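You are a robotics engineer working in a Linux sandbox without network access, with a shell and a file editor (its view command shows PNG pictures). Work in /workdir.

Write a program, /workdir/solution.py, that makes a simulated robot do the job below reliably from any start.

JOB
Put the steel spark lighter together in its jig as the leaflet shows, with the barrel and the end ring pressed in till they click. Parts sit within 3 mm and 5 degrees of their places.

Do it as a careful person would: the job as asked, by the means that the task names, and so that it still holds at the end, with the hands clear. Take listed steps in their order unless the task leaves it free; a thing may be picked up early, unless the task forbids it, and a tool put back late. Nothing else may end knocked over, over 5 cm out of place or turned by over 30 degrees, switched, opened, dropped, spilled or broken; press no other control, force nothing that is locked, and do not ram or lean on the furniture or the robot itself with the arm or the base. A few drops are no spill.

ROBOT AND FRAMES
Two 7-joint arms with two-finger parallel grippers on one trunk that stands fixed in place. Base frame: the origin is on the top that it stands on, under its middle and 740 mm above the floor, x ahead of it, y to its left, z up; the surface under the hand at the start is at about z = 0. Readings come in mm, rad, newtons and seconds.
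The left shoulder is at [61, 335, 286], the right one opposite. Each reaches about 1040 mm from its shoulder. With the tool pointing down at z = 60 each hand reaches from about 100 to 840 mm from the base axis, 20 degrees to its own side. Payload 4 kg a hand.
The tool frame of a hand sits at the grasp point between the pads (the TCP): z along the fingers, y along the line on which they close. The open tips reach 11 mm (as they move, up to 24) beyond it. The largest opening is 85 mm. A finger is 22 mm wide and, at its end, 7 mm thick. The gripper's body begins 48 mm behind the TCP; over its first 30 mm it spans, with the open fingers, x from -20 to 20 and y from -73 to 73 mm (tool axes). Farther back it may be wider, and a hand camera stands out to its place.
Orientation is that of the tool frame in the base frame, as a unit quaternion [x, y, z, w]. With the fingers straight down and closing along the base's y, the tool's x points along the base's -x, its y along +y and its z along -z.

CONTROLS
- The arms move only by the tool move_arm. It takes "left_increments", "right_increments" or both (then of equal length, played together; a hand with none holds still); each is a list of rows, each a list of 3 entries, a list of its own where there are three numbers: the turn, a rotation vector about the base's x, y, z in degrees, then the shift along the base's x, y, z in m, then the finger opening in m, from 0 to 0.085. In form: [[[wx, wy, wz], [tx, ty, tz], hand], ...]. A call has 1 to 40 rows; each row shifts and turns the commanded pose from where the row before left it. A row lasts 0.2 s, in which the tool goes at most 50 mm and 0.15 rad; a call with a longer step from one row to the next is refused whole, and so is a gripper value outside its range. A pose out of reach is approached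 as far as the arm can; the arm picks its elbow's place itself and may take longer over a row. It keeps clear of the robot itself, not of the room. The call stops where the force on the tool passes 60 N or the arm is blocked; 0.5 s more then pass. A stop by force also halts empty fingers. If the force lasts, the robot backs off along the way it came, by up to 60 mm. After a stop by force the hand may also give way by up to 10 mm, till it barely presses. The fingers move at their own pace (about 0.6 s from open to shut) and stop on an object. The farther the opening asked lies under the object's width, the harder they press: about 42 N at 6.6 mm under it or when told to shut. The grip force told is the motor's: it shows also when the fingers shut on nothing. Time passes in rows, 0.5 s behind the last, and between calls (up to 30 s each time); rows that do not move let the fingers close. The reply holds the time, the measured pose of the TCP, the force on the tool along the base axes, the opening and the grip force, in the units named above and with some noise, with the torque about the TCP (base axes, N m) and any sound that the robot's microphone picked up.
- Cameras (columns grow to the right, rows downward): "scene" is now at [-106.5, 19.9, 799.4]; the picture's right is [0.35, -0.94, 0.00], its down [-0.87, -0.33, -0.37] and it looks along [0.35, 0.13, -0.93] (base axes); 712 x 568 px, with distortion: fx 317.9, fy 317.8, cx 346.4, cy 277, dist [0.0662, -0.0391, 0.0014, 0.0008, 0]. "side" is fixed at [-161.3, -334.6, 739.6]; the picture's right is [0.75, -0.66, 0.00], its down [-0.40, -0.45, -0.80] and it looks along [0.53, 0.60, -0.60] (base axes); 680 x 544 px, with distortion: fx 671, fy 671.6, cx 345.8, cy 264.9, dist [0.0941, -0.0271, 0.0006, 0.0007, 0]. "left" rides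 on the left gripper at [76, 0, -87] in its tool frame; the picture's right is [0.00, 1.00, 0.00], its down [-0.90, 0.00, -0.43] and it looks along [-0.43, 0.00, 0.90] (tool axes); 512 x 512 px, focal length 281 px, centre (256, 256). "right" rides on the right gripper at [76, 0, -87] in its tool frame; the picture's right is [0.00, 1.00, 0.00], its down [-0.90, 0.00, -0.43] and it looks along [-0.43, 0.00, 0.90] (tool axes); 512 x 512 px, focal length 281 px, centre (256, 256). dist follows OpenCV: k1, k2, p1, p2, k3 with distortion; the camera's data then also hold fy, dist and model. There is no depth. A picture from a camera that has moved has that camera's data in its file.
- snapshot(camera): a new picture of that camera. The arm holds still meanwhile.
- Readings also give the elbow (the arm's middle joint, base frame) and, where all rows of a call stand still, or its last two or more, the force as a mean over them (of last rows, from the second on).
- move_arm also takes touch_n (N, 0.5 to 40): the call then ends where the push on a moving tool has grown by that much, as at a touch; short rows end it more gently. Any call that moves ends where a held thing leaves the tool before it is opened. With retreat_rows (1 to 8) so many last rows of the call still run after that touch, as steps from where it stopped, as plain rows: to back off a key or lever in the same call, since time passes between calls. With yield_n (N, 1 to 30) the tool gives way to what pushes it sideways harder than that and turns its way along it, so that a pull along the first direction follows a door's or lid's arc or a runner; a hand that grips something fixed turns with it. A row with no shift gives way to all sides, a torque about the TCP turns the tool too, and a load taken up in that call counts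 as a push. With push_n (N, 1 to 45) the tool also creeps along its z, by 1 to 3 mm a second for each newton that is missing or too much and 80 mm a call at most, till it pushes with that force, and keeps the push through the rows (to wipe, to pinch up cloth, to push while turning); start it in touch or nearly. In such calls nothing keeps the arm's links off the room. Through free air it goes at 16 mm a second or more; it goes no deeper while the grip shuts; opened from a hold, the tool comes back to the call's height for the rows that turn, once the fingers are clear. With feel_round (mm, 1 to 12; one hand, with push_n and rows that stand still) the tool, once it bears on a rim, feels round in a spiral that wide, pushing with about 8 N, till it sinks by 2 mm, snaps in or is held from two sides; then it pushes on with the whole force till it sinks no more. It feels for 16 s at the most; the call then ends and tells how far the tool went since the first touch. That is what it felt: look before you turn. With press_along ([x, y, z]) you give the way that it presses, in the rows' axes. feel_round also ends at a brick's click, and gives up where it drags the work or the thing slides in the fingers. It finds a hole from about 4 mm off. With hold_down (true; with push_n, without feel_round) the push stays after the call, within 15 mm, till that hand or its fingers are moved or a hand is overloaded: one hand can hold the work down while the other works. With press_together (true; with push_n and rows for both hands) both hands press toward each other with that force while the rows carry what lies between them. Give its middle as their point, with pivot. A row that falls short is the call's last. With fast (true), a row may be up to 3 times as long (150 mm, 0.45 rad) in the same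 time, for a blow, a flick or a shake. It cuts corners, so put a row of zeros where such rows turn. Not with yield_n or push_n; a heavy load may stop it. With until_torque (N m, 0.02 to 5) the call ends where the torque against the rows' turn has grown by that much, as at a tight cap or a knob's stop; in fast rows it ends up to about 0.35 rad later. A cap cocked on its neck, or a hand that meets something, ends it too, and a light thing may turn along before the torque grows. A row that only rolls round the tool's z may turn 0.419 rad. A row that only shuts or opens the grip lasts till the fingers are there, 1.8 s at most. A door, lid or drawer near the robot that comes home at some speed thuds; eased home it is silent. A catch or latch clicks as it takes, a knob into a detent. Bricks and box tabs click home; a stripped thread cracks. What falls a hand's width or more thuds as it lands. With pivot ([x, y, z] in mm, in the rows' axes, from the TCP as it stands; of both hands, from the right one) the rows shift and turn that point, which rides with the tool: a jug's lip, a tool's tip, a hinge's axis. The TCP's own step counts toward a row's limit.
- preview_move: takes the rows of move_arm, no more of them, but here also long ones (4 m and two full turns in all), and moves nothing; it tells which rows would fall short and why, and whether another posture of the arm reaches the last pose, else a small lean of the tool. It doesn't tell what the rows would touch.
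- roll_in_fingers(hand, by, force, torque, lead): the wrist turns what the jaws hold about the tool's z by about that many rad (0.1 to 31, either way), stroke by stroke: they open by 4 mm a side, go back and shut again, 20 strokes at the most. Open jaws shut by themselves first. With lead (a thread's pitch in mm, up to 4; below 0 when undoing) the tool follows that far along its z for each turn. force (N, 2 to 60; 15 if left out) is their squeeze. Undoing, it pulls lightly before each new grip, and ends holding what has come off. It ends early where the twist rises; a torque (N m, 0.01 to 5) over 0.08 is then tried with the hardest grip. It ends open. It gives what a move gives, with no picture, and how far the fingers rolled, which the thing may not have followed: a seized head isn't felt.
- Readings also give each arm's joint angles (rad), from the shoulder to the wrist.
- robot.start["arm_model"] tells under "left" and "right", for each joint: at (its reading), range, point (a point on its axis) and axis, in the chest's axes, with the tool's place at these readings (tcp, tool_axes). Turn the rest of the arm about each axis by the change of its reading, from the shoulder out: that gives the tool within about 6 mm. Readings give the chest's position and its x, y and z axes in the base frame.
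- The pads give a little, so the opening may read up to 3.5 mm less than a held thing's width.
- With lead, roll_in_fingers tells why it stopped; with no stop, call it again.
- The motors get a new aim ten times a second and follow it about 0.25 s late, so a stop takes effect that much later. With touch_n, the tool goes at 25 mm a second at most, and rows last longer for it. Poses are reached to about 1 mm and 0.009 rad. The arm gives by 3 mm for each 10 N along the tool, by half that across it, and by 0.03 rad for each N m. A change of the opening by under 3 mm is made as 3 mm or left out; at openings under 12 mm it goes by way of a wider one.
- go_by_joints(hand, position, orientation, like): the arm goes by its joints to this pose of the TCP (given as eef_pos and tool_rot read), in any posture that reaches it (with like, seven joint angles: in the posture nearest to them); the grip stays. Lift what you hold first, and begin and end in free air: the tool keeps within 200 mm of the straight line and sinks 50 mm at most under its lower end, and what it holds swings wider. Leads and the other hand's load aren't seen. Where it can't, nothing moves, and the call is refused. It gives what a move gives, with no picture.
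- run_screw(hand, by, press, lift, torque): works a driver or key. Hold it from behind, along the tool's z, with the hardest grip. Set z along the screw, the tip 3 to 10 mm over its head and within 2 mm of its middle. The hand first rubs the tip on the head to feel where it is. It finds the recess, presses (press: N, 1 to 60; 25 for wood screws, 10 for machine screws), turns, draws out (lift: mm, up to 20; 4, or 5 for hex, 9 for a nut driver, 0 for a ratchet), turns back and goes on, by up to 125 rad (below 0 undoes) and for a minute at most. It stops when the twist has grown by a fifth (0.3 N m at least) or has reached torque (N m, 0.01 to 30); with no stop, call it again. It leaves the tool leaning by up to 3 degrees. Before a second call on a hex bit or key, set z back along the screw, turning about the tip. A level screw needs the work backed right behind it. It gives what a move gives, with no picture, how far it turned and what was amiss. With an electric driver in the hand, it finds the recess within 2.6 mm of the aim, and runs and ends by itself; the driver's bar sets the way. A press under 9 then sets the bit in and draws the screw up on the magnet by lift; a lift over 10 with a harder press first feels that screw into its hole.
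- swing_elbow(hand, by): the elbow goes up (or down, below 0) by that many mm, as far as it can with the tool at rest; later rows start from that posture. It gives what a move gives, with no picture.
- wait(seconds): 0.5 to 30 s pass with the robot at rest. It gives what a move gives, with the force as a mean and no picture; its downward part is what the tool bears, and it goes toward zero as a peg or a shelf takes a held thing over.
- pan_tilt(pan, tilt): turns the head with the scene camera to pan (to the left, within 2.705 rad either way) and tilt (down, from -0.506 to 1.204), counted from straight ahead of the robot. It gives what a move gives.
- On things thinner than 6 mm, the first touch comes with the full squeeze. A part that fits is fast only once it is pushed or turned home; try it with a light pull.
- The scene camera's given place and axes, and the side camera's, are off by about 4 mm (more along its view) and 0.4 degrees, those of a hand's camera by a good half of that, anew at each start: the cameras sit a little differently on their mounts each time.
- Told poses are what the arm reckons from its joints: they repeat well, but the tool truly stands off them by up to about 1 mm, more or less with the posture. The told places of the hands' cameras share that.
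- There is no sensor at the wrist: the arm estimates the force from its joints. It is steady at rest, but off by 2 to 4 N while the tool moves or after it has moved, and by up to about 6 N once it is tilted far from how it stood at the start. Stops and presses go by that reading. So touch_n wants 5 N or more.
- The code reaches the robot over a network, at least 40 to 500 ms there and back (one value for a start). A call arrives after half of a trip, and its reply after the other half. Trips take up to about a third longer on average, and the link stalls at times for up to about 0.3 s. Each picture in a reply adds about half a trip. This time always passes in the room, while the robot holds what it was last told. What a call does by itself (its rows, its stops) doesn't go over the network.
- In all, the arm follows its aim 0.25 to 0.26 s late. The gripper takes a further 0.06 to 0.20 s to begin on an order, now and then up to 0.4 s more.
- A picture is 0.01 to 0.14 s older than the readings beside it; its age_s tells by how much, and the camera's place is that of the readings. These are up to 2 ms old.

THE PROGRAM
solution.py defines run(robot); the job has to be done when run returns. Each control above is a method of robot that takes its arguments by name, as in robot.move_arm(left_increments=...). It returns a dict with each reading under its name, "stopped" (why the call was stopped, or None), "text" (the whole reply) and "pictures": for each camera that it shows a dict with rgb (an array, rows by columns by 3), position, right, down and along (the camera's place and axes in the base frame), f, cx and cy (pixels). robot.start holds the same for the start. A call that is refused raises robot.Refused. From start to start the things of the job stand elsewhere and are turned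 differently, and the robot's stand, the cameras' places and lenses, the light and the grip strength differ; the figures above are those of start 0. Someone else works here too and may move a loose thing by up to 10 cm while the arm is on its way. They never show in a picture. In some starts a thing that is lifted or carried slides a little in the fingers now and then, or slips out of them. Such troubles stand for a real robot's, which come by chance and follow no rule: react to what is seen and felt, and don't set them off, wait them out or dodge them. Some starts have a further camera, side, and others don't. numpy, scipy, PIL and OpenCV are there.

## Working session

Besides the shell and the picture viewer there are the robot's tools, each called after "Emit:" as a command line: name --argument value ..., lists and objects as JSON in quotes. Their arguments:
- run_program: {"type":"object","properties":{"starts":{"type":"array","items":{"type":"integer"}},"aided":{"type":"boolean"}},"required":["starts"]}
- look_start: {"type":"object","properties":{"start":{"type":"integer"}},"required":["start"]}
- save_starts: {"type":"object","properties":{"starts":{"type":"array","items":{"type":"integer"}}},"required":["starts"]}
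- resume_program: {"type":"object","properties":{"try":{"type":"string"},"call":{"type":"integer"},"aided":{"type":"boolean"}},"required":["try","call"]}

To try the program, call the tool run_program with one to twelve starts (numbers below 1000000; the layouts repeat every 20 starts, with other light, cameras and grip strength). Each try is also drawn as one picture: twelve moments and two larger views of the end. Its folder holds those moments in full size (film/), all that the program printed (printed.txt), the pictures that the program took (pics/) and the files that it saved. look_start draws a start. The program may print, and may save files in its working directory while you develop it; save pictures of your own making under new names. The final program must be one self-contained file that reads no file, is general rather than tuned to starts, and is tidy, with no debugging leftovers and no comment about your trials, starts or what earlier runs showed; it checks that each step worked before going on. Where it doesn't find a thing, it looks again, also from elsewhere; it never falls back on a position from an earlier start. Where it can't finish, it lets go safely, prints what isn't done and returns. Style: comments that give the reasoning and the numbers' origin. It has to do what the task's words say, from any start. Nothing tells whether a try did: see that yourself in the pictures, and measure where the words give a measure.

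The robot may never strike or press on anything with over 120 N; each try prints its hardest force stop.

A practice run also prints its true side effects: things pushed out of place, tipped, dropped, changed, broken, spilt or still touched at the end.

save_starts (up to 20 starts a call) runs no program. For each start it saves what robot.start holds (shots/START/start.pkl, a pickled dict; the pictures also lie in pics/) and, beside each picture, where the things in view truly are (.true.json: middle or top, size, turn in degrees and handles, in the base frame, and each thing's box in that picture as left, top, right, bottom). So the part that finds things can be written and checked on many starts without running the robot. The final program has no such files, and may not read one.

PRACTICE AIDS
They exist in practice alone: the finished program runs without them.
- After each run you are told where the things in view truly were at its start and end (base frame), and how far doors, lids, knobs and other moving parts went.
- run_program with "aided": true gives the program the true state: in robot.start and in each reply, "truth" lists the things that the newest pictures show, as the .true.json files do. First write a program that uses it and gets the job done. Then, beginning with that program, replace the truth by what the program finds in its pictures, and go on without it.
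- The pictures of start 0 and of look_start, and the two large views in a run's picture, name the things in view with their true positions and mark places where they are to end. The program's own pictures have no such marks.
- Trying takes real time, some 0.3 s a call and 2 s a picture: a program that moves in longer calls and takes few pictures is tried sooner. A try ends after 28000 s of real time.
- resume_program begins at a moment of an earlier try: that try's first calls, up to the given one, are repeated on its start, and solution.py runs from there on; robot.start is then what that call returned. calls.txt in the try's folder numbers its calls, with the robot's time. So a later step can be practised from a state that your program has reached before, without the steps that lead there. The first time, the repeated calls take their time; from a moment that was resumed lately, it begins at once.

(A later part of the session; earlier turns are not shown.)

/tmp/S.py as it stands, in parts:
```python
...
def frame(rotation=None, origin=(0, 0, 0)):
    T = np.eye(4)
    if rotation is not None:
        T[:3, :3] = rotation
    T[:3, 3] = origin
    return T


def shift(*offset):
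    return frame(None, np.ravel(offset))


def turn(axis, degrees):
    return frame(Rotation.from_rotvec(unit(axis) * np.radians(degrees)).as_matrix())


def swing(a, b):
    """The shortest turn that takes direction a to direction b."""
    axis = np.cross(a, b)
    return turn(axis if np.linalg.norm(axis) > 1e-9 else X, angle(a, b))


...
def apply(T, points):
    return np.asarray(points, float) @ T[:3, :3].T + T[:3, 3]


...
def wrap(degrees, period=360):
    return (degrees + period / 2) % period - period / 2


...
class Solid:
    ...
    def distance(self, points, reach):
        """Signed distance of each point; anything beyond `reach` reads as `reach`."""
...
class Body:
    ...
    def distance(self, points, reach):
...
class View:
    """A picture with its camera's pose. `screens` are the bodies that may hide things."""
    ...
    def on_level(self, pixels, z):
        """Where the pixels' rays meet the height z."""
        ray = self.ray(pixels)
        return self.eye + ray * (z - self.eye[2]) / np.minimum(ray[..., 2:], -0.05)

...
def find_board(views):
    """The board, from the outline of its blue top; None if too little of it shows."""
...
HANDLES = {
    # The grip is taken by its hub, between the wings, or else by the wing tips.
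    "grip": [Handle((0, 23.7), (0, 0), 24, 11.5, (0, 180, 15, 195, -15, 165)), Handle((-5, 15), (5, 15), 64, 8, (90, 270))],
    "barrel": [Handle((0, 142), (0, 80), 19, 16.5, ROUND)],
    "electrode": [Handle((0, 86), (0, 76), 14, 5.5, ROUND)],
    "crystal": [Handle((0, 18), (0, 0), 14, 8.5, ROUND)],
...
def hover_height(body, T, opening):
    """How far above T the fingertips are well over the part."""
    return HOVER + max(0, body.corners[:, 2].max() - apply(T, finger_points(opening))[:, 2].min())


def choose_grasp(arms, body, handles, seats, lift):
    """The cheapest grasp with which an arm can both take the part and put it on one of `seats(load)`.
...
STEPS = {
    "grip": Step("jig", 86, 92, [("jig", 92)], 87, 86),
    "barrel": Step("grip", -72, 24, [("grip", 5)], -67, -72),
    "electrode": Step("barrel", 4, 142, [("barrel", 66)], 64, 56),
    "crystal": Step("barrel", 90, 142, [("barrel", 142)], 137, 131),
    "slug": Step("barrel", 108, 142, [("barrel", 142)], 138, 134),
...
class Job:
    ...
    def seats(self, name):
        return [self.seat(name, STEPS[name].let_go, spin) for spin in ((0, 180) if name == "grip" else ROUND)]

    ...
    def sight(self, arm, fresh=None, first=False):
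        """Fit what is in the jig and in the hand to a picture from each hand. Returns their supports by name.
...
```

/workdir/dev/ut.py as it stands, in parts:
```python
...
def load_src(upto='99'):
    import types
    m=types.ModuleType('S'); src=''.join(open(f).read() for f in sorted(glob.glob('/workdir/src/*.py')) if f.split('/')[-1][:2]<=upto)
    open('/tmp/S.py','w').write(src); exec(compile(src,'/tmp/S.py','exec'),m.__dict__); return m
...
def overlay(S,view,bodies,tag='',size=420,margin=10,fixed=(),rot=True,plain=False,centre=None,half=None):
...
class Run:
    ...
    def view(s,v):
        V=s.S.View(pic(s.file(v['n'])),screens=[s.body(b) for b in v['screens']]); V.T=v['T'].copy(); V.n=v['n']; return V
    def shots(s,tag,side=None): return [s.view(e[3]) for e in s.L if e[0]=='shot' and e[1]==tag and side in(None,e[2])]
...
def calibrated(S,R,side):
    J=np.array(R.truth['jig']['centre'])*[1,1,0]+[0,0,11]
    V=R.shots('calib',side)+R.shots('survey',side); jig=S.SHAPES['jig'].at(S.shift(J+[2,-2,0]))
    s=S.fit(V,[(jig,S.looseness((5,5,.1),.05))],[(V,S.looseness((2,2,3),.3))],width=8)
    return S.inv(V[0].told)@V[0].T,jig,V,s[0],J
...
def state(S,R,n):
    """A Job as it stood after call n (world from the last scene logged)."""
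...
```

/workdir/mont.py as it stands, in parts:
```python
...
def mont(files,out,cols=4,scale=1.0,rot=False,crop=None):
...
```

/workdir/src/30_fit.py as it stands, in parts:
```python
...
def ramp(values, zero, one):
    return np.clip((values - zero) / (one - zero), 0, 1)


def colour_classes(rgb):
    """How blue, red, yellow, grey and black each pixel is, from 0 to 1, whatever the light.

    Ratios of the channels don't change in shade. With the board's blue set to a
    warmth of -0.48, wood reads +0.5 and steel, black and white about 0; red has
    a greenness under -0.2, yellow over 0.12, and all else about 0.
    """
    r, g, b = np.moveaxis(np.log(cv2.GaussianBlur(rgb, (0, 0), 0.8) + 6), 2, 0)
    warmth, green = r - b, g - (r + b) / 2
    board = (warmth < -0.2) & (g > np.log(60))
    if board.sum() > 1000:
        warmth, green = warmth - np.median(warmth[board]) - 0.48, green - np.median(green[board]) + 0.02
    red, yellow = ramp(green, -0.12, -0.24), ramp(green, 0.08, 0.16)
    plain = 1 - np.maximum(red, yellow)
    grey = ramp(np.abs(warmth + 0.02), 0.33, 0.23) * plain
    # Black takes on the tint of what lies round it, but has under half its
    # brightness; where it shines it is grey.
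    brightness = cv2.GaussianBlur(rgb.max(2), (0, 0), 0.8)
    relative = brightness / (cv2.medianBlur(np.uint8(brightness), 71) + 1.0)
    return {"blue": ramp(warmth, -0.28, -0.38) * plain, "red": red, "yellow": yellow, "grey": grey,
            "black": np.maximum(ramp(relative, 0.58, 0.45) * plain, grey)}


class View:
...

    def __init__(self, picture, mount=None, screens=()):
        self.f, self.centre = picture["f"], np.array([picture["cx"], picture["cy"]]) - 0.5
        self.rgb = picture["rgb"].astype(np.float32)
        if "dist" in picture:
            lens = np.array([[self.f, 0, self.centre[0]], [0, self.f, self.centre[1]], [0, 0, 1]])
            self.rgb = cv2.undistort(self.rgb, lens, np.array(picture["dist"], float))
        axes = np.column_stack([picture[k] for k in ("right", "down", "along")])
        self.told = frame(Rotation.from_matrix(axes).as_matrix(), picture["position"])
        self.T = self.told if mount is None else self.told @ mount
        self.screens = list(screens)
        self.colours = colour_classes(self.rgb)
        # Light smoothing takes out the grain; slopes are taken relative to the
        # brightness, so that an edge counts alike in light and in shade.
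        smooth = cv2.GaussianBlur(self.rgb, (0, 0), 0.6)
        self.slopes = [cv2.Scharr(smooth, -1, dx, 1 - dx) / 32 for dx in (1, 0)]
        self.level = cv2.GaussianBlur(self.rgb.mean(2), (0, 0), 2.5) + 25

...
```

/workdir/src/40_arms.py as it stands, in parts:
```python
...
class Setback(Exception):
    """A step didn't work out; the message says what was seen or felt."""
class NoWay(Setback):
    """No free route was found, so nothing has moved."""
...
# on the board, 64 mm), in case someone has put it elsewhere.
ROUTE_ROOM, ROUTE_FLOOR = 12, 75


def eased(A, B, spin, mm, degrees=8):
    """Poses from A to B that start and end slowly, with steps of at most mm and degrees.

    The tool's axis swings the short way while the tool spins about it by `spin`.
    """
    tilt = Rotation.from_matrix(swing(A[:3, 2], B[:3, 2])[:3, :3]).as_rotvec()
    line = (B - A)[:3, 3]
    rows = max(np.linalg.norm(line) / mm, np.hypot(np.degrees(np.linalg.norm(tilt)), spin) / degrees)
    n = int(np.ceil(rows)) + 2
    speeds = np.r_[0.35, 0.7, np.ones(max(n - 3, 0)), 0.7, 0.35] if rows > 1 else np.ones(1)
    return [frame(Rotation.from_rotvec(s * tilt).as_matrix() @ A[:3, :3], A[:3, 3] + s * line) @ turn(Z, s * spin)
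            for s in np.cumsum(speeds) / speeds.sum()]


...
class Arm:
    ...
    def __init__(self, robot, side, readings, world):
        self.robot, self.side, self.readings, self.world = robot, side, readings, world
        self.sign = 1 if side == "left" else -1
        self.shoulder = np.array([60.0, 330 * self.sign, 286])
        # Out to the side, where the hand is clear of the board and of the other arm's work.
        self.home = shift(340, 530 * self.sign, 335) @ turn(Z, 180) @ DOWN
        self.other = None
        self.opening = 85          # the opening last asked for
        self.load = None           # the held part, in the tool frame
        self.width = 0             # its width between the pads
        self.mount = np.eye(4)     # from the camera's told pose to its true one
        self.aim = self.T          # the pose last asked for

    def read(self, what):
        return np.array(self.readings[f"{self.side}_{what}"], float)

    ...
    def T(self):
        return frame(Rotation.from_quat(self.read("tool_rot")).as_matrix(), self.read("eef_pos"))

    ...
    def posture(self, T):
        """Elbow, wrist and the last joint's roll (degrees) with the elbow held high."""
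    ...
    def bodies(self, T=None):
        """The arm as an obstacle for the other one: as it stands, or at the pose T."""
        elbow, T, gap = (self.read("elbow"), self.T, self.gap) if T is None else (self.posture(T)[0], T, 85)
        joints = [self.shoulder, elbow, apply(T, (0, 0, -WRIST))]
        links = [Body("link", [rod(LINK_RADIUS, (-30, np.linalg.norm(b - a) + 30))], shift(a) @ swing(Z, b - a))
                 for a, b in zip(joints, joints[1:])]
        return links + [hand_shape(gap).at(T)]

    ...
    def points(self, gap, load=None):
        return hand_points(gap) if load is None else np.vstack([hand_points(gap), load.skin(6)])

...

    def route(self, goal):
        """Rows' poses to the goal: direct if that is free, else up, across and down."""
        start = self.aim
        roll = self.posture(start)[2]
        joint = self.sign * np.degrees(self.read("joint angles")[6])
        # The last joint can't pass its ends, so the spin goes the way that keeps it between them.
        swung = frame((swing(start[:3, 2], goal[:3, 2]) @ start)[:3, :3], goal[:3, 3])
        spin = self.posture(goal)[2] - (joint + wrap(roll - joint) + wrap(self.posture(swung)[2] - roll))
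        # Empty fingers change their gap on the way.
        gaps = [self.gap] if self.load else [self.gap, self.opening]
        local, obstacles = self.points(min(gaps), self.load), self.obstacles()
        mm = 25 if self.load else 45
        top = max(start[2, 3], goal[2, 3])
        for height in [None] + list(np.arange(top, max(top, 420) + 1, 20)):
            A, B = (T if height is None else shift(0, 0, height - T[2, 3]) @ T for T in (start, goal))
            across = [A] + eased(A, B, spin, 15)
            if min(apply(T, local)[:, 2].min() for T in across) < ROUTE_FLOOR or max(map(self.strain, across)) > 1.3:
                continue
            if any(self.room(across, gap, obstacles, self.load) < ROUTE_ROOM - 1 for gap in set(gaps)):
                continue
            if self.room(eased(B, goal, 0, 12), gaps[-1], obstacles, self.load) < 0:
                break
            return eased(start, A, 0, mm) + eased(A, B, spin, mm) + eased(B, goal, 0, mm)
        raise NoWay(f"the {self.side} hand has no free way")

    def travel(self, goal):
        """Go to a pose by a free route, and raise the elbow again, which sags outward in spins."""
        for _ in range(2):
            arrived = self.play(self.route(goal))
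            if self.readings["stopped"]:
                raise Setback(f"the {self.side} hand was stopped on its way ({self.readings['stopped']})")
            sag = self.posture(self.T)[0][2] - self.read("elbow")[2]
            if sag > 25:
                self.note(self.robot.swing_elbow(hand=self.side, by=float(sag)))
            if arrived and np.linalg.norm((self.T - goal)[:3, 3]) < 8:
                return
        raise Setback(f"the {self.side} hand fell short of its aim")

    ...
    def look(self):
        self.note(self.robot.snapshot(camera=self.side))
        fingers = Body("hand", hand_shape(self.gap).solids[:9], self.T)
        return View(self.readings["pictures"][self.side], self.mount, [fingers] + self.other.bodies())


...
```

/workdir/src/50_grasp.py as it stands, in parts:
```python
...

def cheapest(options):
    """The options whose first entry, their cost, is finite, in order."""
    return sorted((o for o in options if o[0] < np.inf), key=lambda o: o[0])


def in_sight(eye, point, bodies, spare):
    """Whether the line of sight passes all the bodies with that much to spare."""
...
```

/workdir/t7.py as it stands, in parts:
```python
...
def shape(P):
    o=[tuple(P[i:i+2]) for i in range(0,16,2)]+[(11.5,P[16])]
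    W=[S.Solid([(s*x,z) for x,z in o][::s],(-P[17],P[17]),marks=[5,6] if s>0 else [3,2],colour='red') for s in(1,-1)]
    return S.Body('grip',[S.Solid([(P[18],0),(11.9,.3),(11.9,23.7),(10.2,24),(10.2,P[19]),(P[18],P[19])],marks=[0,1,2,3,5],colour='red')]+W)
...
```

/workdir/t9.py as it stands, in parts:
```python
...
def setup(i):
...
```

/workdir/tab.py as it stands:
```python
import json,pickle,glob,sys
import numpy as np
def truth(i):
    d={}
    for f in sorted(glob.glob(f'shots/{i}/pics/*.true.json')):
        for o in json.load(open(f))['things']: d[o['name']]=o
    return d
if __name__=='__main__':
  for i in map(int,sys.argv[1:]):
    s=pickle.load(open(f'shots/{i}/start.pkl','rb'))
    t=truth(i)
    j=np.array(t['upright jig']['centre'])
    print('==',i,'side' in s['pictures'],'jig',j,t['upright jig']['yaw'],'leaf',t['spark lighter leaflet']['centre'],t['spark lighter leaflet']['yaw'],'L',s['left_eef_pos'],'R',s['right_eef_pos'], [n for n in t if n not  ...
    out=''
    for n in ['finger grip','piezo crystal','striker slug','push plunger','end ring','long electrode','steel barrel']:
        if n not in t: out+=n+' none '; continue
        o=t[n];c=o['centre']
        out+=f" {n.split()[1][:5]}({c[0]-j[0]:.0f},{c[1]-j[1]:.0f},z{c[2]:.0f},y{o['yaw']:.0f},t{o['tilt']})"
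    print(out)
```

```bash
cd /workdir && cat > t12.py <<'EOF'
from dev.ut import *
S=load_src(); from tab import truth
ims=[]
for i in [b+k for b in (1000,2000,3000) for k in range(20)]:
    st=pickle.load(open(f'shots/{i}/start.pkl','rb')); j=np.array(truth(i%20)['upright jig']['centre'])
    out=f'{i}'
    for c in ('scene','left','right'):
        v=S.View(st['pictures'][c]); px=np.stack(np.meshgrid(*map(np.arange,v.rgb.shape[1::-1])),-1); P=v.on_level(px,11)
        m=(abs(P[...,0]-j[0]+10)<110)&(abs(P[...,1]-j[1])<270)
        r,g,b=np.moveaxis(np.log(cv2.GaussianBlur(v.rgb,(0,0),.8)+6),2,0); w=r-b; gr=g-(r+b)/2
        m&=g>np.log(50)
        if m.sum()<3000: out+='   |      --          '; continue
        t=m&(w<np.percentile(w[m],30)); out+='   | %5.2f %5.2f %4.0f '%(np.median(w[t]),np.median(gr[t]),np.exp(np.median(g[t])))
        if c=='scene': out+='OK ' if S.find_board([v]) else 'NO '; ims.append(cv2.resize(np.ascontiguousarray(st['pictures'][c]['rgb'][:,:,::-1]),(178,142),interpolation=cv2.INTER_AREA))
    print(out)
mont(ims,'a.png',10)
EOF
python t12.py
```

```text
1000   | -0.42 -0.01  116 OK    | -0.40  0.01  113    | -0.42  0.03  121 
1001   | -0.40  0.04  133 OK    | -0.36  0.04  143    | -0.30  0.03  143 
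1002   | -0.32  0.01  130 OK    | -0.42  0.02  136    | -0.31  0.02  156 
1003   | -0.42  0.02  104 OK    | -0.43  0.03  100    | -0.41  0.03  118 
1004   | -0.51  0.01  139 OK    | -0.53  0.01  131    | -0.52  0.01  154 
1005   | -0.40  0.02  128 OK    | -0.47  0.04  164    | -0.40  0.03  144 
1006   | -0.49  0.01  119 OK    | -0.48  0.00  127    | -0.48 -0.00  115 
1007   | -0.44  0.00  131 OK    | -0.39  0.02  122    | -0.46 -0.01  105 
1008   | -0.40  0.02  124 OK    | -0.39  0.02  150    | -0.40  0.02  140 
1009   | -0.44  0.02  138 OK    | -0.43  0.03  131    | -0.42  0.02  130 
1010   | -0.44  0.01  135 OK    | -0.45  0.03  154    | -0.48  0.03  135 
1011   | -0.43  0.03  143 OK    | -0.43  0.03  148    | -0.38  0.02  139 
1012   | -0.51  0.03  100 OK    | -0.45  0.03  155    | -0.44  0.02  140 
1013   | -0.35  0.03  125 OK    | -0.42  0.02  148    | -0.51  0.04  142 
1014   | -0.53  0.02  131 OK    | -0.50  0.02  156    | -0.49  0.02  173 
1015   | -0.55  0.03  107 OK    | -0.52  0.04  191    | -0.43  0.03  143 
1016   | -0.40  0.02  114 OK    | -0.39  0.03  154    | -0.44  0.03  154 
1017   | -0.34  0.03  125 OK    | -0.38  0.05  170    | -0.27  0.02  157 
1018   | -0.45  0.02  133 OK    | -0.42  0.03  157    | -0.40  0.02  137 
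1019   | -0.40  0.03  129 OK    | -0.46  0.05  155    | -0.51  0.05  147 
2000   | -0.40  0.01  118 OK    | -0.43  0.02  146    | -0.34  0.01  197 
2001   | -0.41  0.01  162 OK    | -0.41  0.03  126    | -0.40  0.03  183 
2002   | -0.44  0.03  114 OK    | -0.41  0.01  115    | -0.33  0.04  125 
2003   | -0.41  0.03  124 OK    | -0.15  0.00  131    | -0.35  0.02  159 
2004   | -0.51  0.01  124 OK    | -0.50  0.01  122    | -0.34 -0.03  157 
2005   | -0.46  0.03  128 OK    | -0.47  0.04  111    | -0.52  0.05  135 
2006   | -0.40  0.00  117 OK    | -0.48  0.01  125    | -0.44  0.01  112 
2007   | -0.27  0.03  139 OK    | -0.32  0.03  141    | -0.35  0.04  163 
2008   | -0.55  0.00  130 OK    | -0.54  0.01  133    | -0.56  0.01  109 
2009   | -0.44  0.01  105 OK    | -0.40  0.01  135    | -0.41  0.01  128 
2010   | -0.50  0.02   96 OK    | -0.44  0.00  113    | -0.45  0.01  107 
2011   | -0.48  0.04  111 OK    | -0.46  0.05  140    | -0.43  0.03  137 
2012   | -0.40  0.01  125 OK    | -0.43  0.03  123    | -0.39  0.03  144 
2013   | -0.49  0.03  131 OK    | -0.46  0.01  119    | -0.47  0.02  134 
2014   | -0.36  0.01  113 OK    | -0.35  0.01  169    | -0.38  0.03  150 
2015   | -0.43  0.02  125 OK    | -0.45  0.00  126    | -0.44  0.01  130 
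2016   | -0.41  0.02  140 OK    | -0.41  0.02  127    | -0.40  0.01  143 
2017   | -0.51  0.01  119 OK    | -0.51  0.02  134    | -0.41 -0.00  134 
2018   | -0.37  0.04  144 OK    | -0.42  0.03  146    | -0.34  0.02  156 
2019   | -0.45 -0.01  127 OK    | -0.50  0.02  152    | -0.45  0.01  155 
3000   | -0.46  0.04  118 OK    | -0.44  0.04  162    | -0.48  0.05  154 
3001   | -0.40  0.05  129 OK    | -0.34  0.04  146    | -0.35  0.04  150 
3002   | -0.51  0.00  106 OK    | -0.53  0.00  118    | -0.46  0.01  169 
3003   | -0.34  0.02  125 OK    | -0.41  0.03  148    | -0.40  0.03  134 
3004   | -0.40  0.02  117 OK    | -0.35  0.02  136    | -0.39  0.04  146 
3005   | -0.26  0.02  161 OK    | -0.32  0.03  157    | -0.24  0.02  145 
3006   | -0.37  0.04  146 OK    | -0.45  0.04  142    | -0.43  0.03  122 
3007   | -0.45  0.01  157 OK    | -0.46  0.00  162    | -0.33  0.00  186 
3008   | -0.42  0.01  117 OK    | -0.39  0.01  109    | -0.48  0.01  140 
3009   | -0.49 -0.01  122 OK    | -0.47 -0.00  119    | -0.44 -0.01  111 
3010   | -0.53  0.03  111 OK    | -0.52  0.05  120    | -0.47  0.04  141 
3011   | -0.42  0.00  121 OK    | -0.39 -0.01  107    | -0.41  0.01  129 
3012   | -0.36  0.05  150 OK    | -0.38  0.04  162    | -0.35  0.04  144 
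3013   | -0.38  0.02  117 OK    | -0.36  0.01   99    | -0.39  0.03  121 
3014   | -0.49  0.02  120 OK    | -0.43  0.01  157    | -0.43  0.03  143 
3015   | -0.41  0.04  105 OK    | -0.42  0.04  137    | -0.40  0.03  146 
3016   | -0.39  0.03  146 OK    | -0.43  0.04  134    | -0.42  0.03  119 
3017   | -0.35  0.04  117 OK    | -0.18  0.03  127    | -0.26  0.04  173 
3018   | -0.35  0.01  132 OK    | -0.44  0.02  156    | -0.39  0.02  145 
3019   | -0.38  0.02  127 OK    | -0.46  0.02  148    | -0.42  0.02  148 
```

View /workdir/a.png

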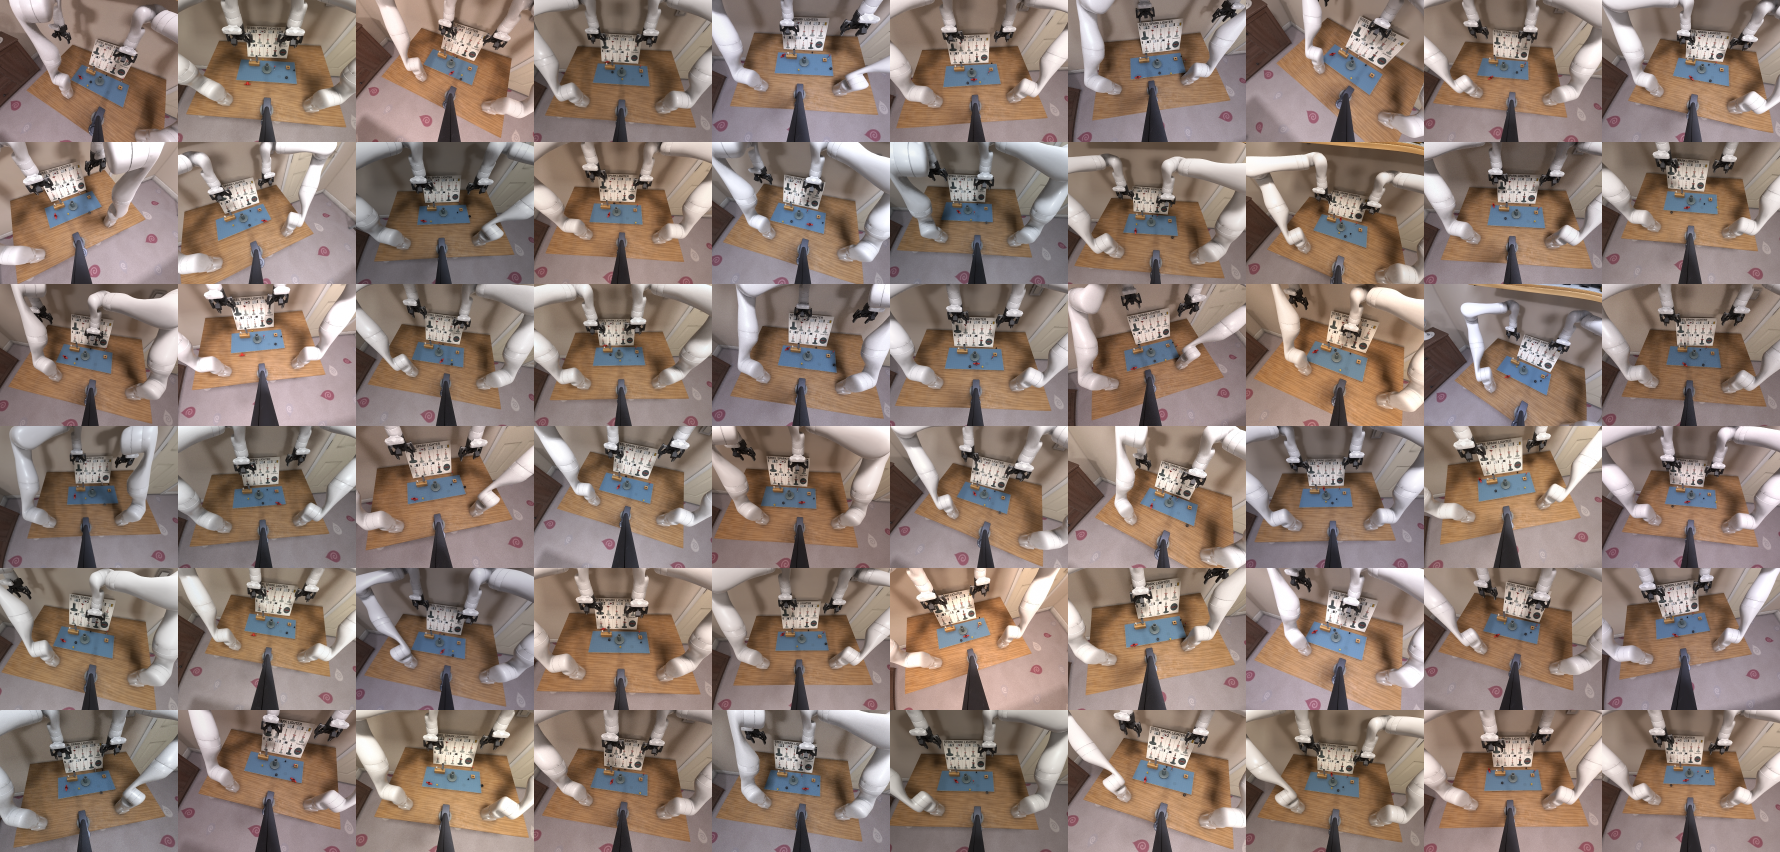

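```bash
cd /workdir && python - <<'EOF'
import re
p='src/30_fit.py'; s=open(p).read()
s=s.replace('''def colour_classes(rgb):
    """How blue, red, yellow, grey and black each pixel is, from 0 to 1, whatever the light.

    Ratios of the channels don't change in shade. With the board's blue set to a
    warmth of -0.48, wood reads +0.5 and steel, black and white about 0; red has
    a greenness under -0.2, yellow over 0.12, and all else about 0.
    """
    r, g, b = np.moveaxis(np.log(cv2.GaussianBlur(rgb, (0, 0), 0.8) + 6), 2, 0)
    warmth, green = r - b, g - (r + b) / 2
    board = (warmth < -0.2) & (g > np.log(60))
    if board.sum() > 1000:
        warmth, green = warmth - np.median(warmth[board]) - 0.48, green - np.median(green[board]) + 0.02
''','''def colour_classes(rgb, tint):
    """How blue, red, yellow, grey and black each pixel is, from 0 to 1, and the board's tint.

    Ratios of the channels don't change in shade. With the board's blue set to a
    warmth of -0.48, wood reads +0.5 and steel, black and white about 0; red has
    a greenness under -0.2, yellow over 0.12, and all else about 0. `tint` is the
    board's warmth and greenness in an earlier picture of this camera. Without
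    it, the board has to show: it is then known as the coldest thing in sight.
    """
    r, g, b = np.moveaxis(np.log(cv2.GaussianBlur(rgb, (0, 0), 0.8) + 6), 2, 0)
    warmth, green, lit = r - b, g - (r + b) / 2, g > min(np.log(60), np.median(g) - 0.2)
    board = lit & (warmth < 0.2 + (tint[0] if tint else np.percentile(warmth[lit], 1)))
    if board.sum() > 1000 or not tint:
        tint = np.median(warmth[board]), np.median(green[board])
    warmth, green = warmth - tint[0] - 0.48, green - tint[1] + 0.02
''')
s=s.replace('''"black": np.maximum(ramp(relative, 0.58, 0.45) * plain, grey)}''','''"black": np.maximum(ramp(relative, 0.58, 0.45) * plain, grey)}, tint''')
s=s.replace("def __init__(self, picture, mount=None, screens=()):","def __init__(self, picture, mount=None, screens=(), tint=None):")
s=s.replace("self.colours = colour_classes(self.rgb)","self.colours, self.tint = colour_classes(self.rgb, tint)")
open(p,'w').write(s)

p='src/40_arms.py'; s=open(p).read()
s=s.replace('''        self.aim = self.T          # the pose last asked for
''','''        self.tint = None           # the board's colour in its first picture
        self.aim = self.T          # the pose last asked for
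''')
s=s.replace('''        return View(self.readings["pictures"][self.side], self.mount, [fingers] + self.other.bodies())
''','''        view = View(self.readings["pictures"][self.side], self.mount, [fingers] + self.other.bodies(), self.tint)
        self.tint = self.tint or view.tint
        return view
''')
a=s.index('    def route(self, goal):'); b=s.index('    def travel(self, goal):')
s=s[:a]+'''    def spin_to(self, goal):
        """The spin about the tool's axis that leads to the goal and keeps the last joint between its ends."""
        roll, joint = self.posture(self.aim)[2], self.sign * np.degrees(self.read("joint angles")[6])
        swung = frame((swing(self.aim[:3, 2], goal[:3, 2]) @ self.aim)[:3, :3], goal[:3, 3])
        return self.posture(goal)[2] - (joint + wrap(roll - joint) + wrap(self.posture(swung)[2] - roll))

    def route(self, goal):
        """Rows' poses for the shortest free way: straight up, across (bowed if need be) and straight down."""
        spin, obstacles = self.spin_to(goal), self.obstacles()
        # Empty fingers change their gap on the way.
        gaps = {self.gap} if self.load else {self.gap, self.opening}
        local, mm = self.points(min(gaps), self.load), 25 if self.load else 45

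        def spare(poses):
            if min(apply(T, local)[:, 2].min() for T in poses) < ROUTE_FLOOR or max(map(self.strain, poses)) > 1.3:
                return -np.inf
            return min(self.room(poses, gap, obstacles, self.load) for gap in gaps)

        starts, goals = ([T for T in (shift(0, 0, z) @ end for z in LIFTS) if T[2, 3] < CEILING and spare([T]) >= 0]
                         for end in (self.aim, goal))
        gap = self.gap if self.load else self.opening
        goals = [B for B in goals if self.room(eased(B, goal, 0, 12), gap, obstacles, self.load) >= 0]
        ways = sorted(itertools.product(starts, goals, BOWS), key=lambda w: w[0][2, 3] + w[1][2, 3] + 4 * np.linalg.norm(w[2]))
        best, rows = 0, None
        for A, B, bow in ways:
            if best >= min(ROUTE_ROOM - 1, spare([A]), spare([B])) and rows:
                continue
            room = spare([A] + eased(A, B, spin, 15, bow))
            if room > best + (1 if rows else 0):
                best, rows = room, eased(self.aim, A, 0, mm) + eased(A, B, spin, mm, bow) + eased(B, goal, 0, mm)
        if not rows:
            raise NoWay(f"the {self.side} hand has no free way")
        return rows

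'''+s[b:]
s=s.replace('''ROUTE_ROOM, ROUTE_FLOOR = 12, 75
''','''ROUTE_ROOM, ROUTE_FLOOR = 12, 75
# A route's ends are lifted by one of these, but not to where the arms can hardly
# reach, and its middle may bow out: upward, away from the robot or toward it.
LIFTS, CEILING = (0, 25, 50, 80, 120, 170, 230, 300), 440
BOWS = ((0, 0, 0), (0, 0, 70), (90, 0, 0), (-70, 0, 0), (90, 0, 70))
''')
s=s.replace('''def eased(A, B, spin, mm, degrees=8):
    """Poses from A to B that start and end slowly, with steps of at most mm and degrees.

    The tool's axis swings the short way while the tool spins about it by `spin`.
    """
    tilt = Rotation.from_matrix(swing(A[:3, 2], B[:3, 2])[:3, :3]).as_rotvec()
    line = (B - A)[:3, 3]
    rows = max(np.linalg.norm(line) / mm, np.hypot(np.degrees(np.linalg.norm(tilt)), spin) / degrees)
''','''def eased(A, B, spin, mm, bow=(0, 0, 0)):
    """Poses from A to B that start and end slowly, with steps of at most mm and 8 degrees.

    The tool's axis swings the short way while the tool spins about it by `spin`.
    The way's middle lies off the straight line by `bow`.
    """
    tilt = Rotation.from_matrix(swing(A[:3, 2], B[:3, 2])[:3, :3]).as_rotvec()
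    line, arch = (B - A)[:3, 3], 4 * np.array(bow)
    length = max(np.linalg.norm(line + arch), np.linalg.norm(line - arch))
    rows = max(length / mm, np.hypot(np.degrees(np.linalg.norm(tilt)), spin) / 8)
''')
s=s.replace('''    return [frame(Rotation.from_rotvec(s * tilt).as_matrix() @ A[:3, :3], A[:3, 3] + s * line) @ turn(Z, s * spin)
            for s in np.cumsum(speeds) / speeds.sum()]''','''    return [frame(Rotation.from_rotvec(s * tilt).as_matrix() @ A[:3, :3], A[:3, 3] + s * line + s * (1 - s) * arch)
            @ turn(Z, s * spin) for s in np.cumsum(speeds) / speeds.sum()]''')
s=s.replace('''                raise Setback(f"the {self.side} hand was stopped on its way ({self.readings['stopped']})")''','''                raise Setback(f"on its way the arm was {self.readings['stopped']}")''')
open(p,'w').write(s)
EOF
cat > t11.py <<'EOF'
from dev.ut import *
import time
S=load_src()
def rt(a,g):
    t=time.time(); r=a.route(g); P=np.array([T[:3,3] for T in r]); print(len(r),'%.1fs'%(time.time()-t),P[::max(1,len(r)//8)].round(0).tolist())
R=Run(S,'013_start54'); J=state(S,R,125); a=J.arms[1]; rt(a,a.home)
for d,n,name in (('013_start29',183,'plunger'),('013_start40',33,'grip')):
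    R=Run(S,d); J=state(S,R,n); st=S.STEPS[name]; arm=J.arms[name=='plunger']
    g=S.choose_grasp([arm,arm.other],J.world[name],S.HANDLES[name],lambda l:J.seats(name),st.mouth+S.HOVER-st.let_go)
    J2=state(S,R,n+1); a=J2.arms[g.arm.side=='right']; a.opening=g.opening
    rt(a,S.shift(0,0,S.hover_height(J.world[name],g.T,g.opening))@g.T)
for f in ('000','008','010','012'):
    v=S.View(pic(f'runs/013_start37/pics/{f}_scene.png')); b=S.find_board([v]); print(v.tint,b and b.foot)
from tab import truth
E=[]
for i in list(range(20))+[b+k for b in (1000,2000,3000) for k in range(20)]:
    st=pickle.load(open(f'shots/{i}/start.pkl','rb')); j=np.array(truth(i%20)['upright jig']['centre'])
    b=S.find_board([S.View(st['pictures']['scene'])])
    if b is None: print(i,'NONE')
    else: E.append((b.foot-j+[10,0,0])[:2])
print(np.abs(E).max(0),np.std(E,0))
EOF
OMP_NUM_THREADS=1 python t11.py
```

```text
28 1.1s [[241.0, 285.0, 107.0], [241.0, 285.0, 145.0], [246.0, 243.0, 161.0], [261.0, 121.0, 188.0], [276.0, -1.0, 216.0], [291.0, -122.0, 243.0], [305.0, -244.0, 270.0], [320.0, -366.0, 298.0], [335.0, -487.0, 325.0], [340.0, -530.0, 335.0]]
22 1.1s [[340.0, 530.0, 334.0], [346.0, 489.0, 323.0], [359.0, 412.0, 300.0], [372.0, 336.0, 278.0], [385.0, 259.0, 256.0], [397.0, 182.0, 234.0], [410.0, 105.0, 211.0], [423.0, 28.0, 189.0], [436.0, -49.0, 167.0], [448.0, -125.0, 145.0], [455.0, -166.0, 133.0]]
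25 0.9s [[340.0, -529.0, 334.0], [332.0, -446.0, 312.0], [320.0, -326.0, 279.0], [308.0, -205.0, 246.0], [296.0, -85.0, 213.0], [284.0, 36.0, 180.0], [272.0, 157.0, 147.0], [260.0, 277.0, 114.0], [256.0, 319.0, 78.0]]
(np.float32(-0.09015274), np.float32(-0.043491364)) [350.94  63.45   0.  ]
(np.float32(-0.08488035), np.float32(-0.038211823)) [349.24  64.79   0.  ]
(np.float32(-0.07832098), np.float32(-0.033318996)) [351.4  63.    0. ]
(np.float32(-0.07915497), np.float32(-0.033875704)) [348.4  66.7   0. ]
[13.77 11.63] [5.14 4.57]
```

```bash
cd /workdir && python - <<'EOF'
p='src/40_arms.py'; s=open(p).read()
a=s.index('        starts, goals = ('); b=s.index('        if not rows:\n            raise NoWay')
s=s[:a]+'''        def lifted(end):
            poses = [shift(0, 0, z) @ end for z in LIFTS if end[2, 3] + z < CEILING or not z]
            return [(T, room) for T in poses if (room := spare([T])) >= 0]

        ends = [(A, B, min(a, b, ROUTE_ROOM - 1)) for A, a in lifted(self.aim) for B, b in goals]
        best, rows = -1, None
        for (A, B, most), bow in sorted(itertools.product(ends, BOWS), key=lambda w: w[0][0][2, 3] + w[0][1][2, 3] + 4 * np.linalg.norm(w[1])):
            # A longer way has to gain a millimetre.
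            if most >= best + 1 and (room := spare(eased(A, B, spin, 15, bow))) >= best + 1:
                best, rows = min(room, most), eased(self.aim, A, 0, mm) + eased(A, B, spin, mm, bow) + eased(B, goal, 0, mm)
'''+s[b:]
s=s.replace('''        ends = [(A, B, min(a, b, ROUTE_ROOM - 1)) for A, a in lifted(self.aim) for B, b in goals]
        best, rows = -1, None
        for (A, B, most), bow in sorted(itertools.product(ends, BOWS), key=lambda w: w[0][0][2, 3] + w[0][1][2, 3] + 4 * np.linalg.norm(w[1])):
''','''        last_gap = self.gap if self.load else self.opening
        goals = [(B, b) for B, b in lifted(goal) if self.room(eased(B, goal, 0, 12), last_gap, obstacles, self.load) >= 0]
        ways = [(A[2, 3] + B[2, 3] + 4 * np.linalg.norm(bow), A, B, bow, min(a, b))
                for A, a in lifted(self.aim) for B, b in goals for bow in BOWS]
        best, rows = -1, None
        for _, A, B, bow, most in cheapest(ways):
''')
s=s.replace('''def eased(A, B''','''def cheapest(options):
    """The options whose first entry, their cost, is finite, in order."""
    return sorted((o for o in options if o[0] < np.inf), key=lambda o: o[0])


def eased(A, B''')
open(p,'w').write(s)
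p='src/50_grasp.py'; s=open(p).read()
s=s.replace('''def cheapest(options):
    """The options whose first entry, their cost, is finite, in order."""
    return sorted((o for o in options if o[0] < np.inf), key=lambda o: o[0])


''','')
open(p,'w').write(s)
EOF
OMP_NUM_THREADS=1 python t11.py | head -3; python --version; cat t10.py; ls /tmp/pose*; ls runs/010_start23/pics | head -80; python tab.py 3
```

```text
28 0.6s [[241.0, 285.0, 107.0], [241.0, 285.0, 145.0], [246.0, 243.0, 161.0], [261.0, 121.0, 188.0], [276.0, -1.0, 216.0], [291.0, -122.0, 243.0], [305.0, -244.0, 270.0], [320.0, -366.0, 298.0], [335.0, -487.0, 325.0], [340.0, -530.0, 335.0]]
22 0.3s [[340.0, 530.0, 334.0], [346.0, 489.0, 323.0], [359.0, 412.0, 300.0], [372.0, 336.0, 278.0], [385.0, 259.0, 256.0], [397.0, 182.0, 234.0], [410.0, 105.0, 211.0], [423.0, 28.0, 189.0], [436.0, -49.0, 167.0], [448.0, -125.0, 145.0], [455.0, -166.0, 133.0]]
25 0.3s [[340.0, -529.0, 334.0], [332.0, -446.0, 312.0], [320.0, -326.0, 279.0], [308.0, -205.0, 246.0], [296.0, -85.0, 213.0], [284.0, 36.0, 180.0], [272.0, 157.0, 147.0], [260.0, 277.0, 114.0], [256.0, 319.0, 78.0]]
Python 3.13.15
from t9 import *
for d,i,n in(('010_start23',3,'grip'),('010_start27',7,'plunger'),('009_start1',1,'grip'),('009_start10',10,'plunger')):
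    R=Run(S,'runs/'+d); J=setup(i); w=J.world
    for side in('left','right'):
        W=R.shots(n,side)
        if W:
            M=calibrated(S,R,side)[0]
            for v in W: v.T=v.told@M
            s,b=S.search(W,n,w,np.array(R.truth[n]['centre']))
    w[n]=b; print(d,s,b.foot,b.axis,b.T[:3,0],'leaflet',w['leaflet'].foot,w['leaflet'].distance(b.corners,20).min(),b.corners[:,2].min())
    pickle.dump(b.T,open(f'/tmp/pose{i}.pkl','wb'))
    for k in S.STEPS:
        if k==n: break
        del w[k]
    sp=S.free_spots(w,n); print(np.array(sp)[:,:2].ravel())
    h=S.HANDLES[n][-1]
    for arm in J.arms:
      for pitch in(65,80,90,110,-65,-80,-90,-110):
        spun=S.turn(S.Z,-90) if n=='grip' else np.eye(4)
        print(arm.side,pitch,len(S.placements(h,pitch)),len(S.deliverable(arm,b,h,pitch,spun,lambda l:S.rests(l,sp,True),40)),end='; ')
    g=S.choose_grasp(J.arms,b,lambda l:S.rests(l,sp,True),40,[h]); print('\n',g and (g.cost,g.arm.side,S.angle(g.T[:3,2],-S.Z)))
/tmp/pose1.pkl
/tmp/pose10.pkl
/tmp/pose3.pkl
/tmp/pose7.pkl
000_left.json
000_left.png
000_right.json
000_right.png
000_scene.json
000_scene.png
000_side.json
000_side.png
006_left.json
006_left.png
009_left.json
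009_left.png
011_left.json
011_left.png
014_left.json
014_left.png
017_left.json
017_left.png
019_left.json
019_left.png
022_left.json
022_left.png
024_left.json
024_left.png
027_left.json
027_left.png
029_left.json
029_left.png
032_left.json
032_left.png
034_left.json
034_left.png
037_left.json
037_left.png
039_left.json
039_left.png
043_right.json
043_right.png
046_right.json
046_right.png
048_right.json
048_right.png
051_right.json
051_right.png
054_right.json
054_right.png
056_right.json
056_right.png
059_right.json
059_right.png
061_right.json
061_right.png
== 3 True jig [365.  20.  57.] -90.0 leaf [603.0, 50.0, 133.0] -90.0 L [396.9, 232.4, 291.1] R [446.9, -108.1, 266.7] []
 grip(129,173,z12,y-90,t90) cryst(-75,-11,z20,y-53,t0) slug(-22,-208,z18,y151,t0) plung(74,-193,z37,y-172,t0) ring(2,98,z17,y92,t0) elect(53,158,z54,y-90,t1) barre(52,98,z82,y-90,t0)
```

```bash
cd /workdir && cat > t13.py <<'EOF'
from t9 import *
R=Run(S,'runs/010_start23'); J=setup(3); w=J.world; b=w['grip']
print(b.foot,b.axis,b.T[:3,0],'leaflet',w['leaflet'].foot,w['leaflet'].distance(b.corners,20).min(),'board',w['board'].foot,w['board'].distance(b.corners,50).min())
ims=[]
for side in('left','right'):
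    W=R.shots('grip',side)
    if W:
        M=calibrated(S,R,side)[0]
        for v in W: v.T=v.told@M; ims+=[overlay(S,v,[b],size=450,margin=60,plain=True),overlay(S,v,[b],size=450,margin=15)]
mont(ims,'a.png',4)
EOF
OMP_NUM_THREADS=1 python t13.py
```

```text
[482.77 193.73  11.82] [1.   0.02 0.07] [-0.    0.98 -0.2 ] leaflet [506.5  50.    0. ] -0.12007123186565469 board [355.  20.   0.] 7.7423080060427765
```

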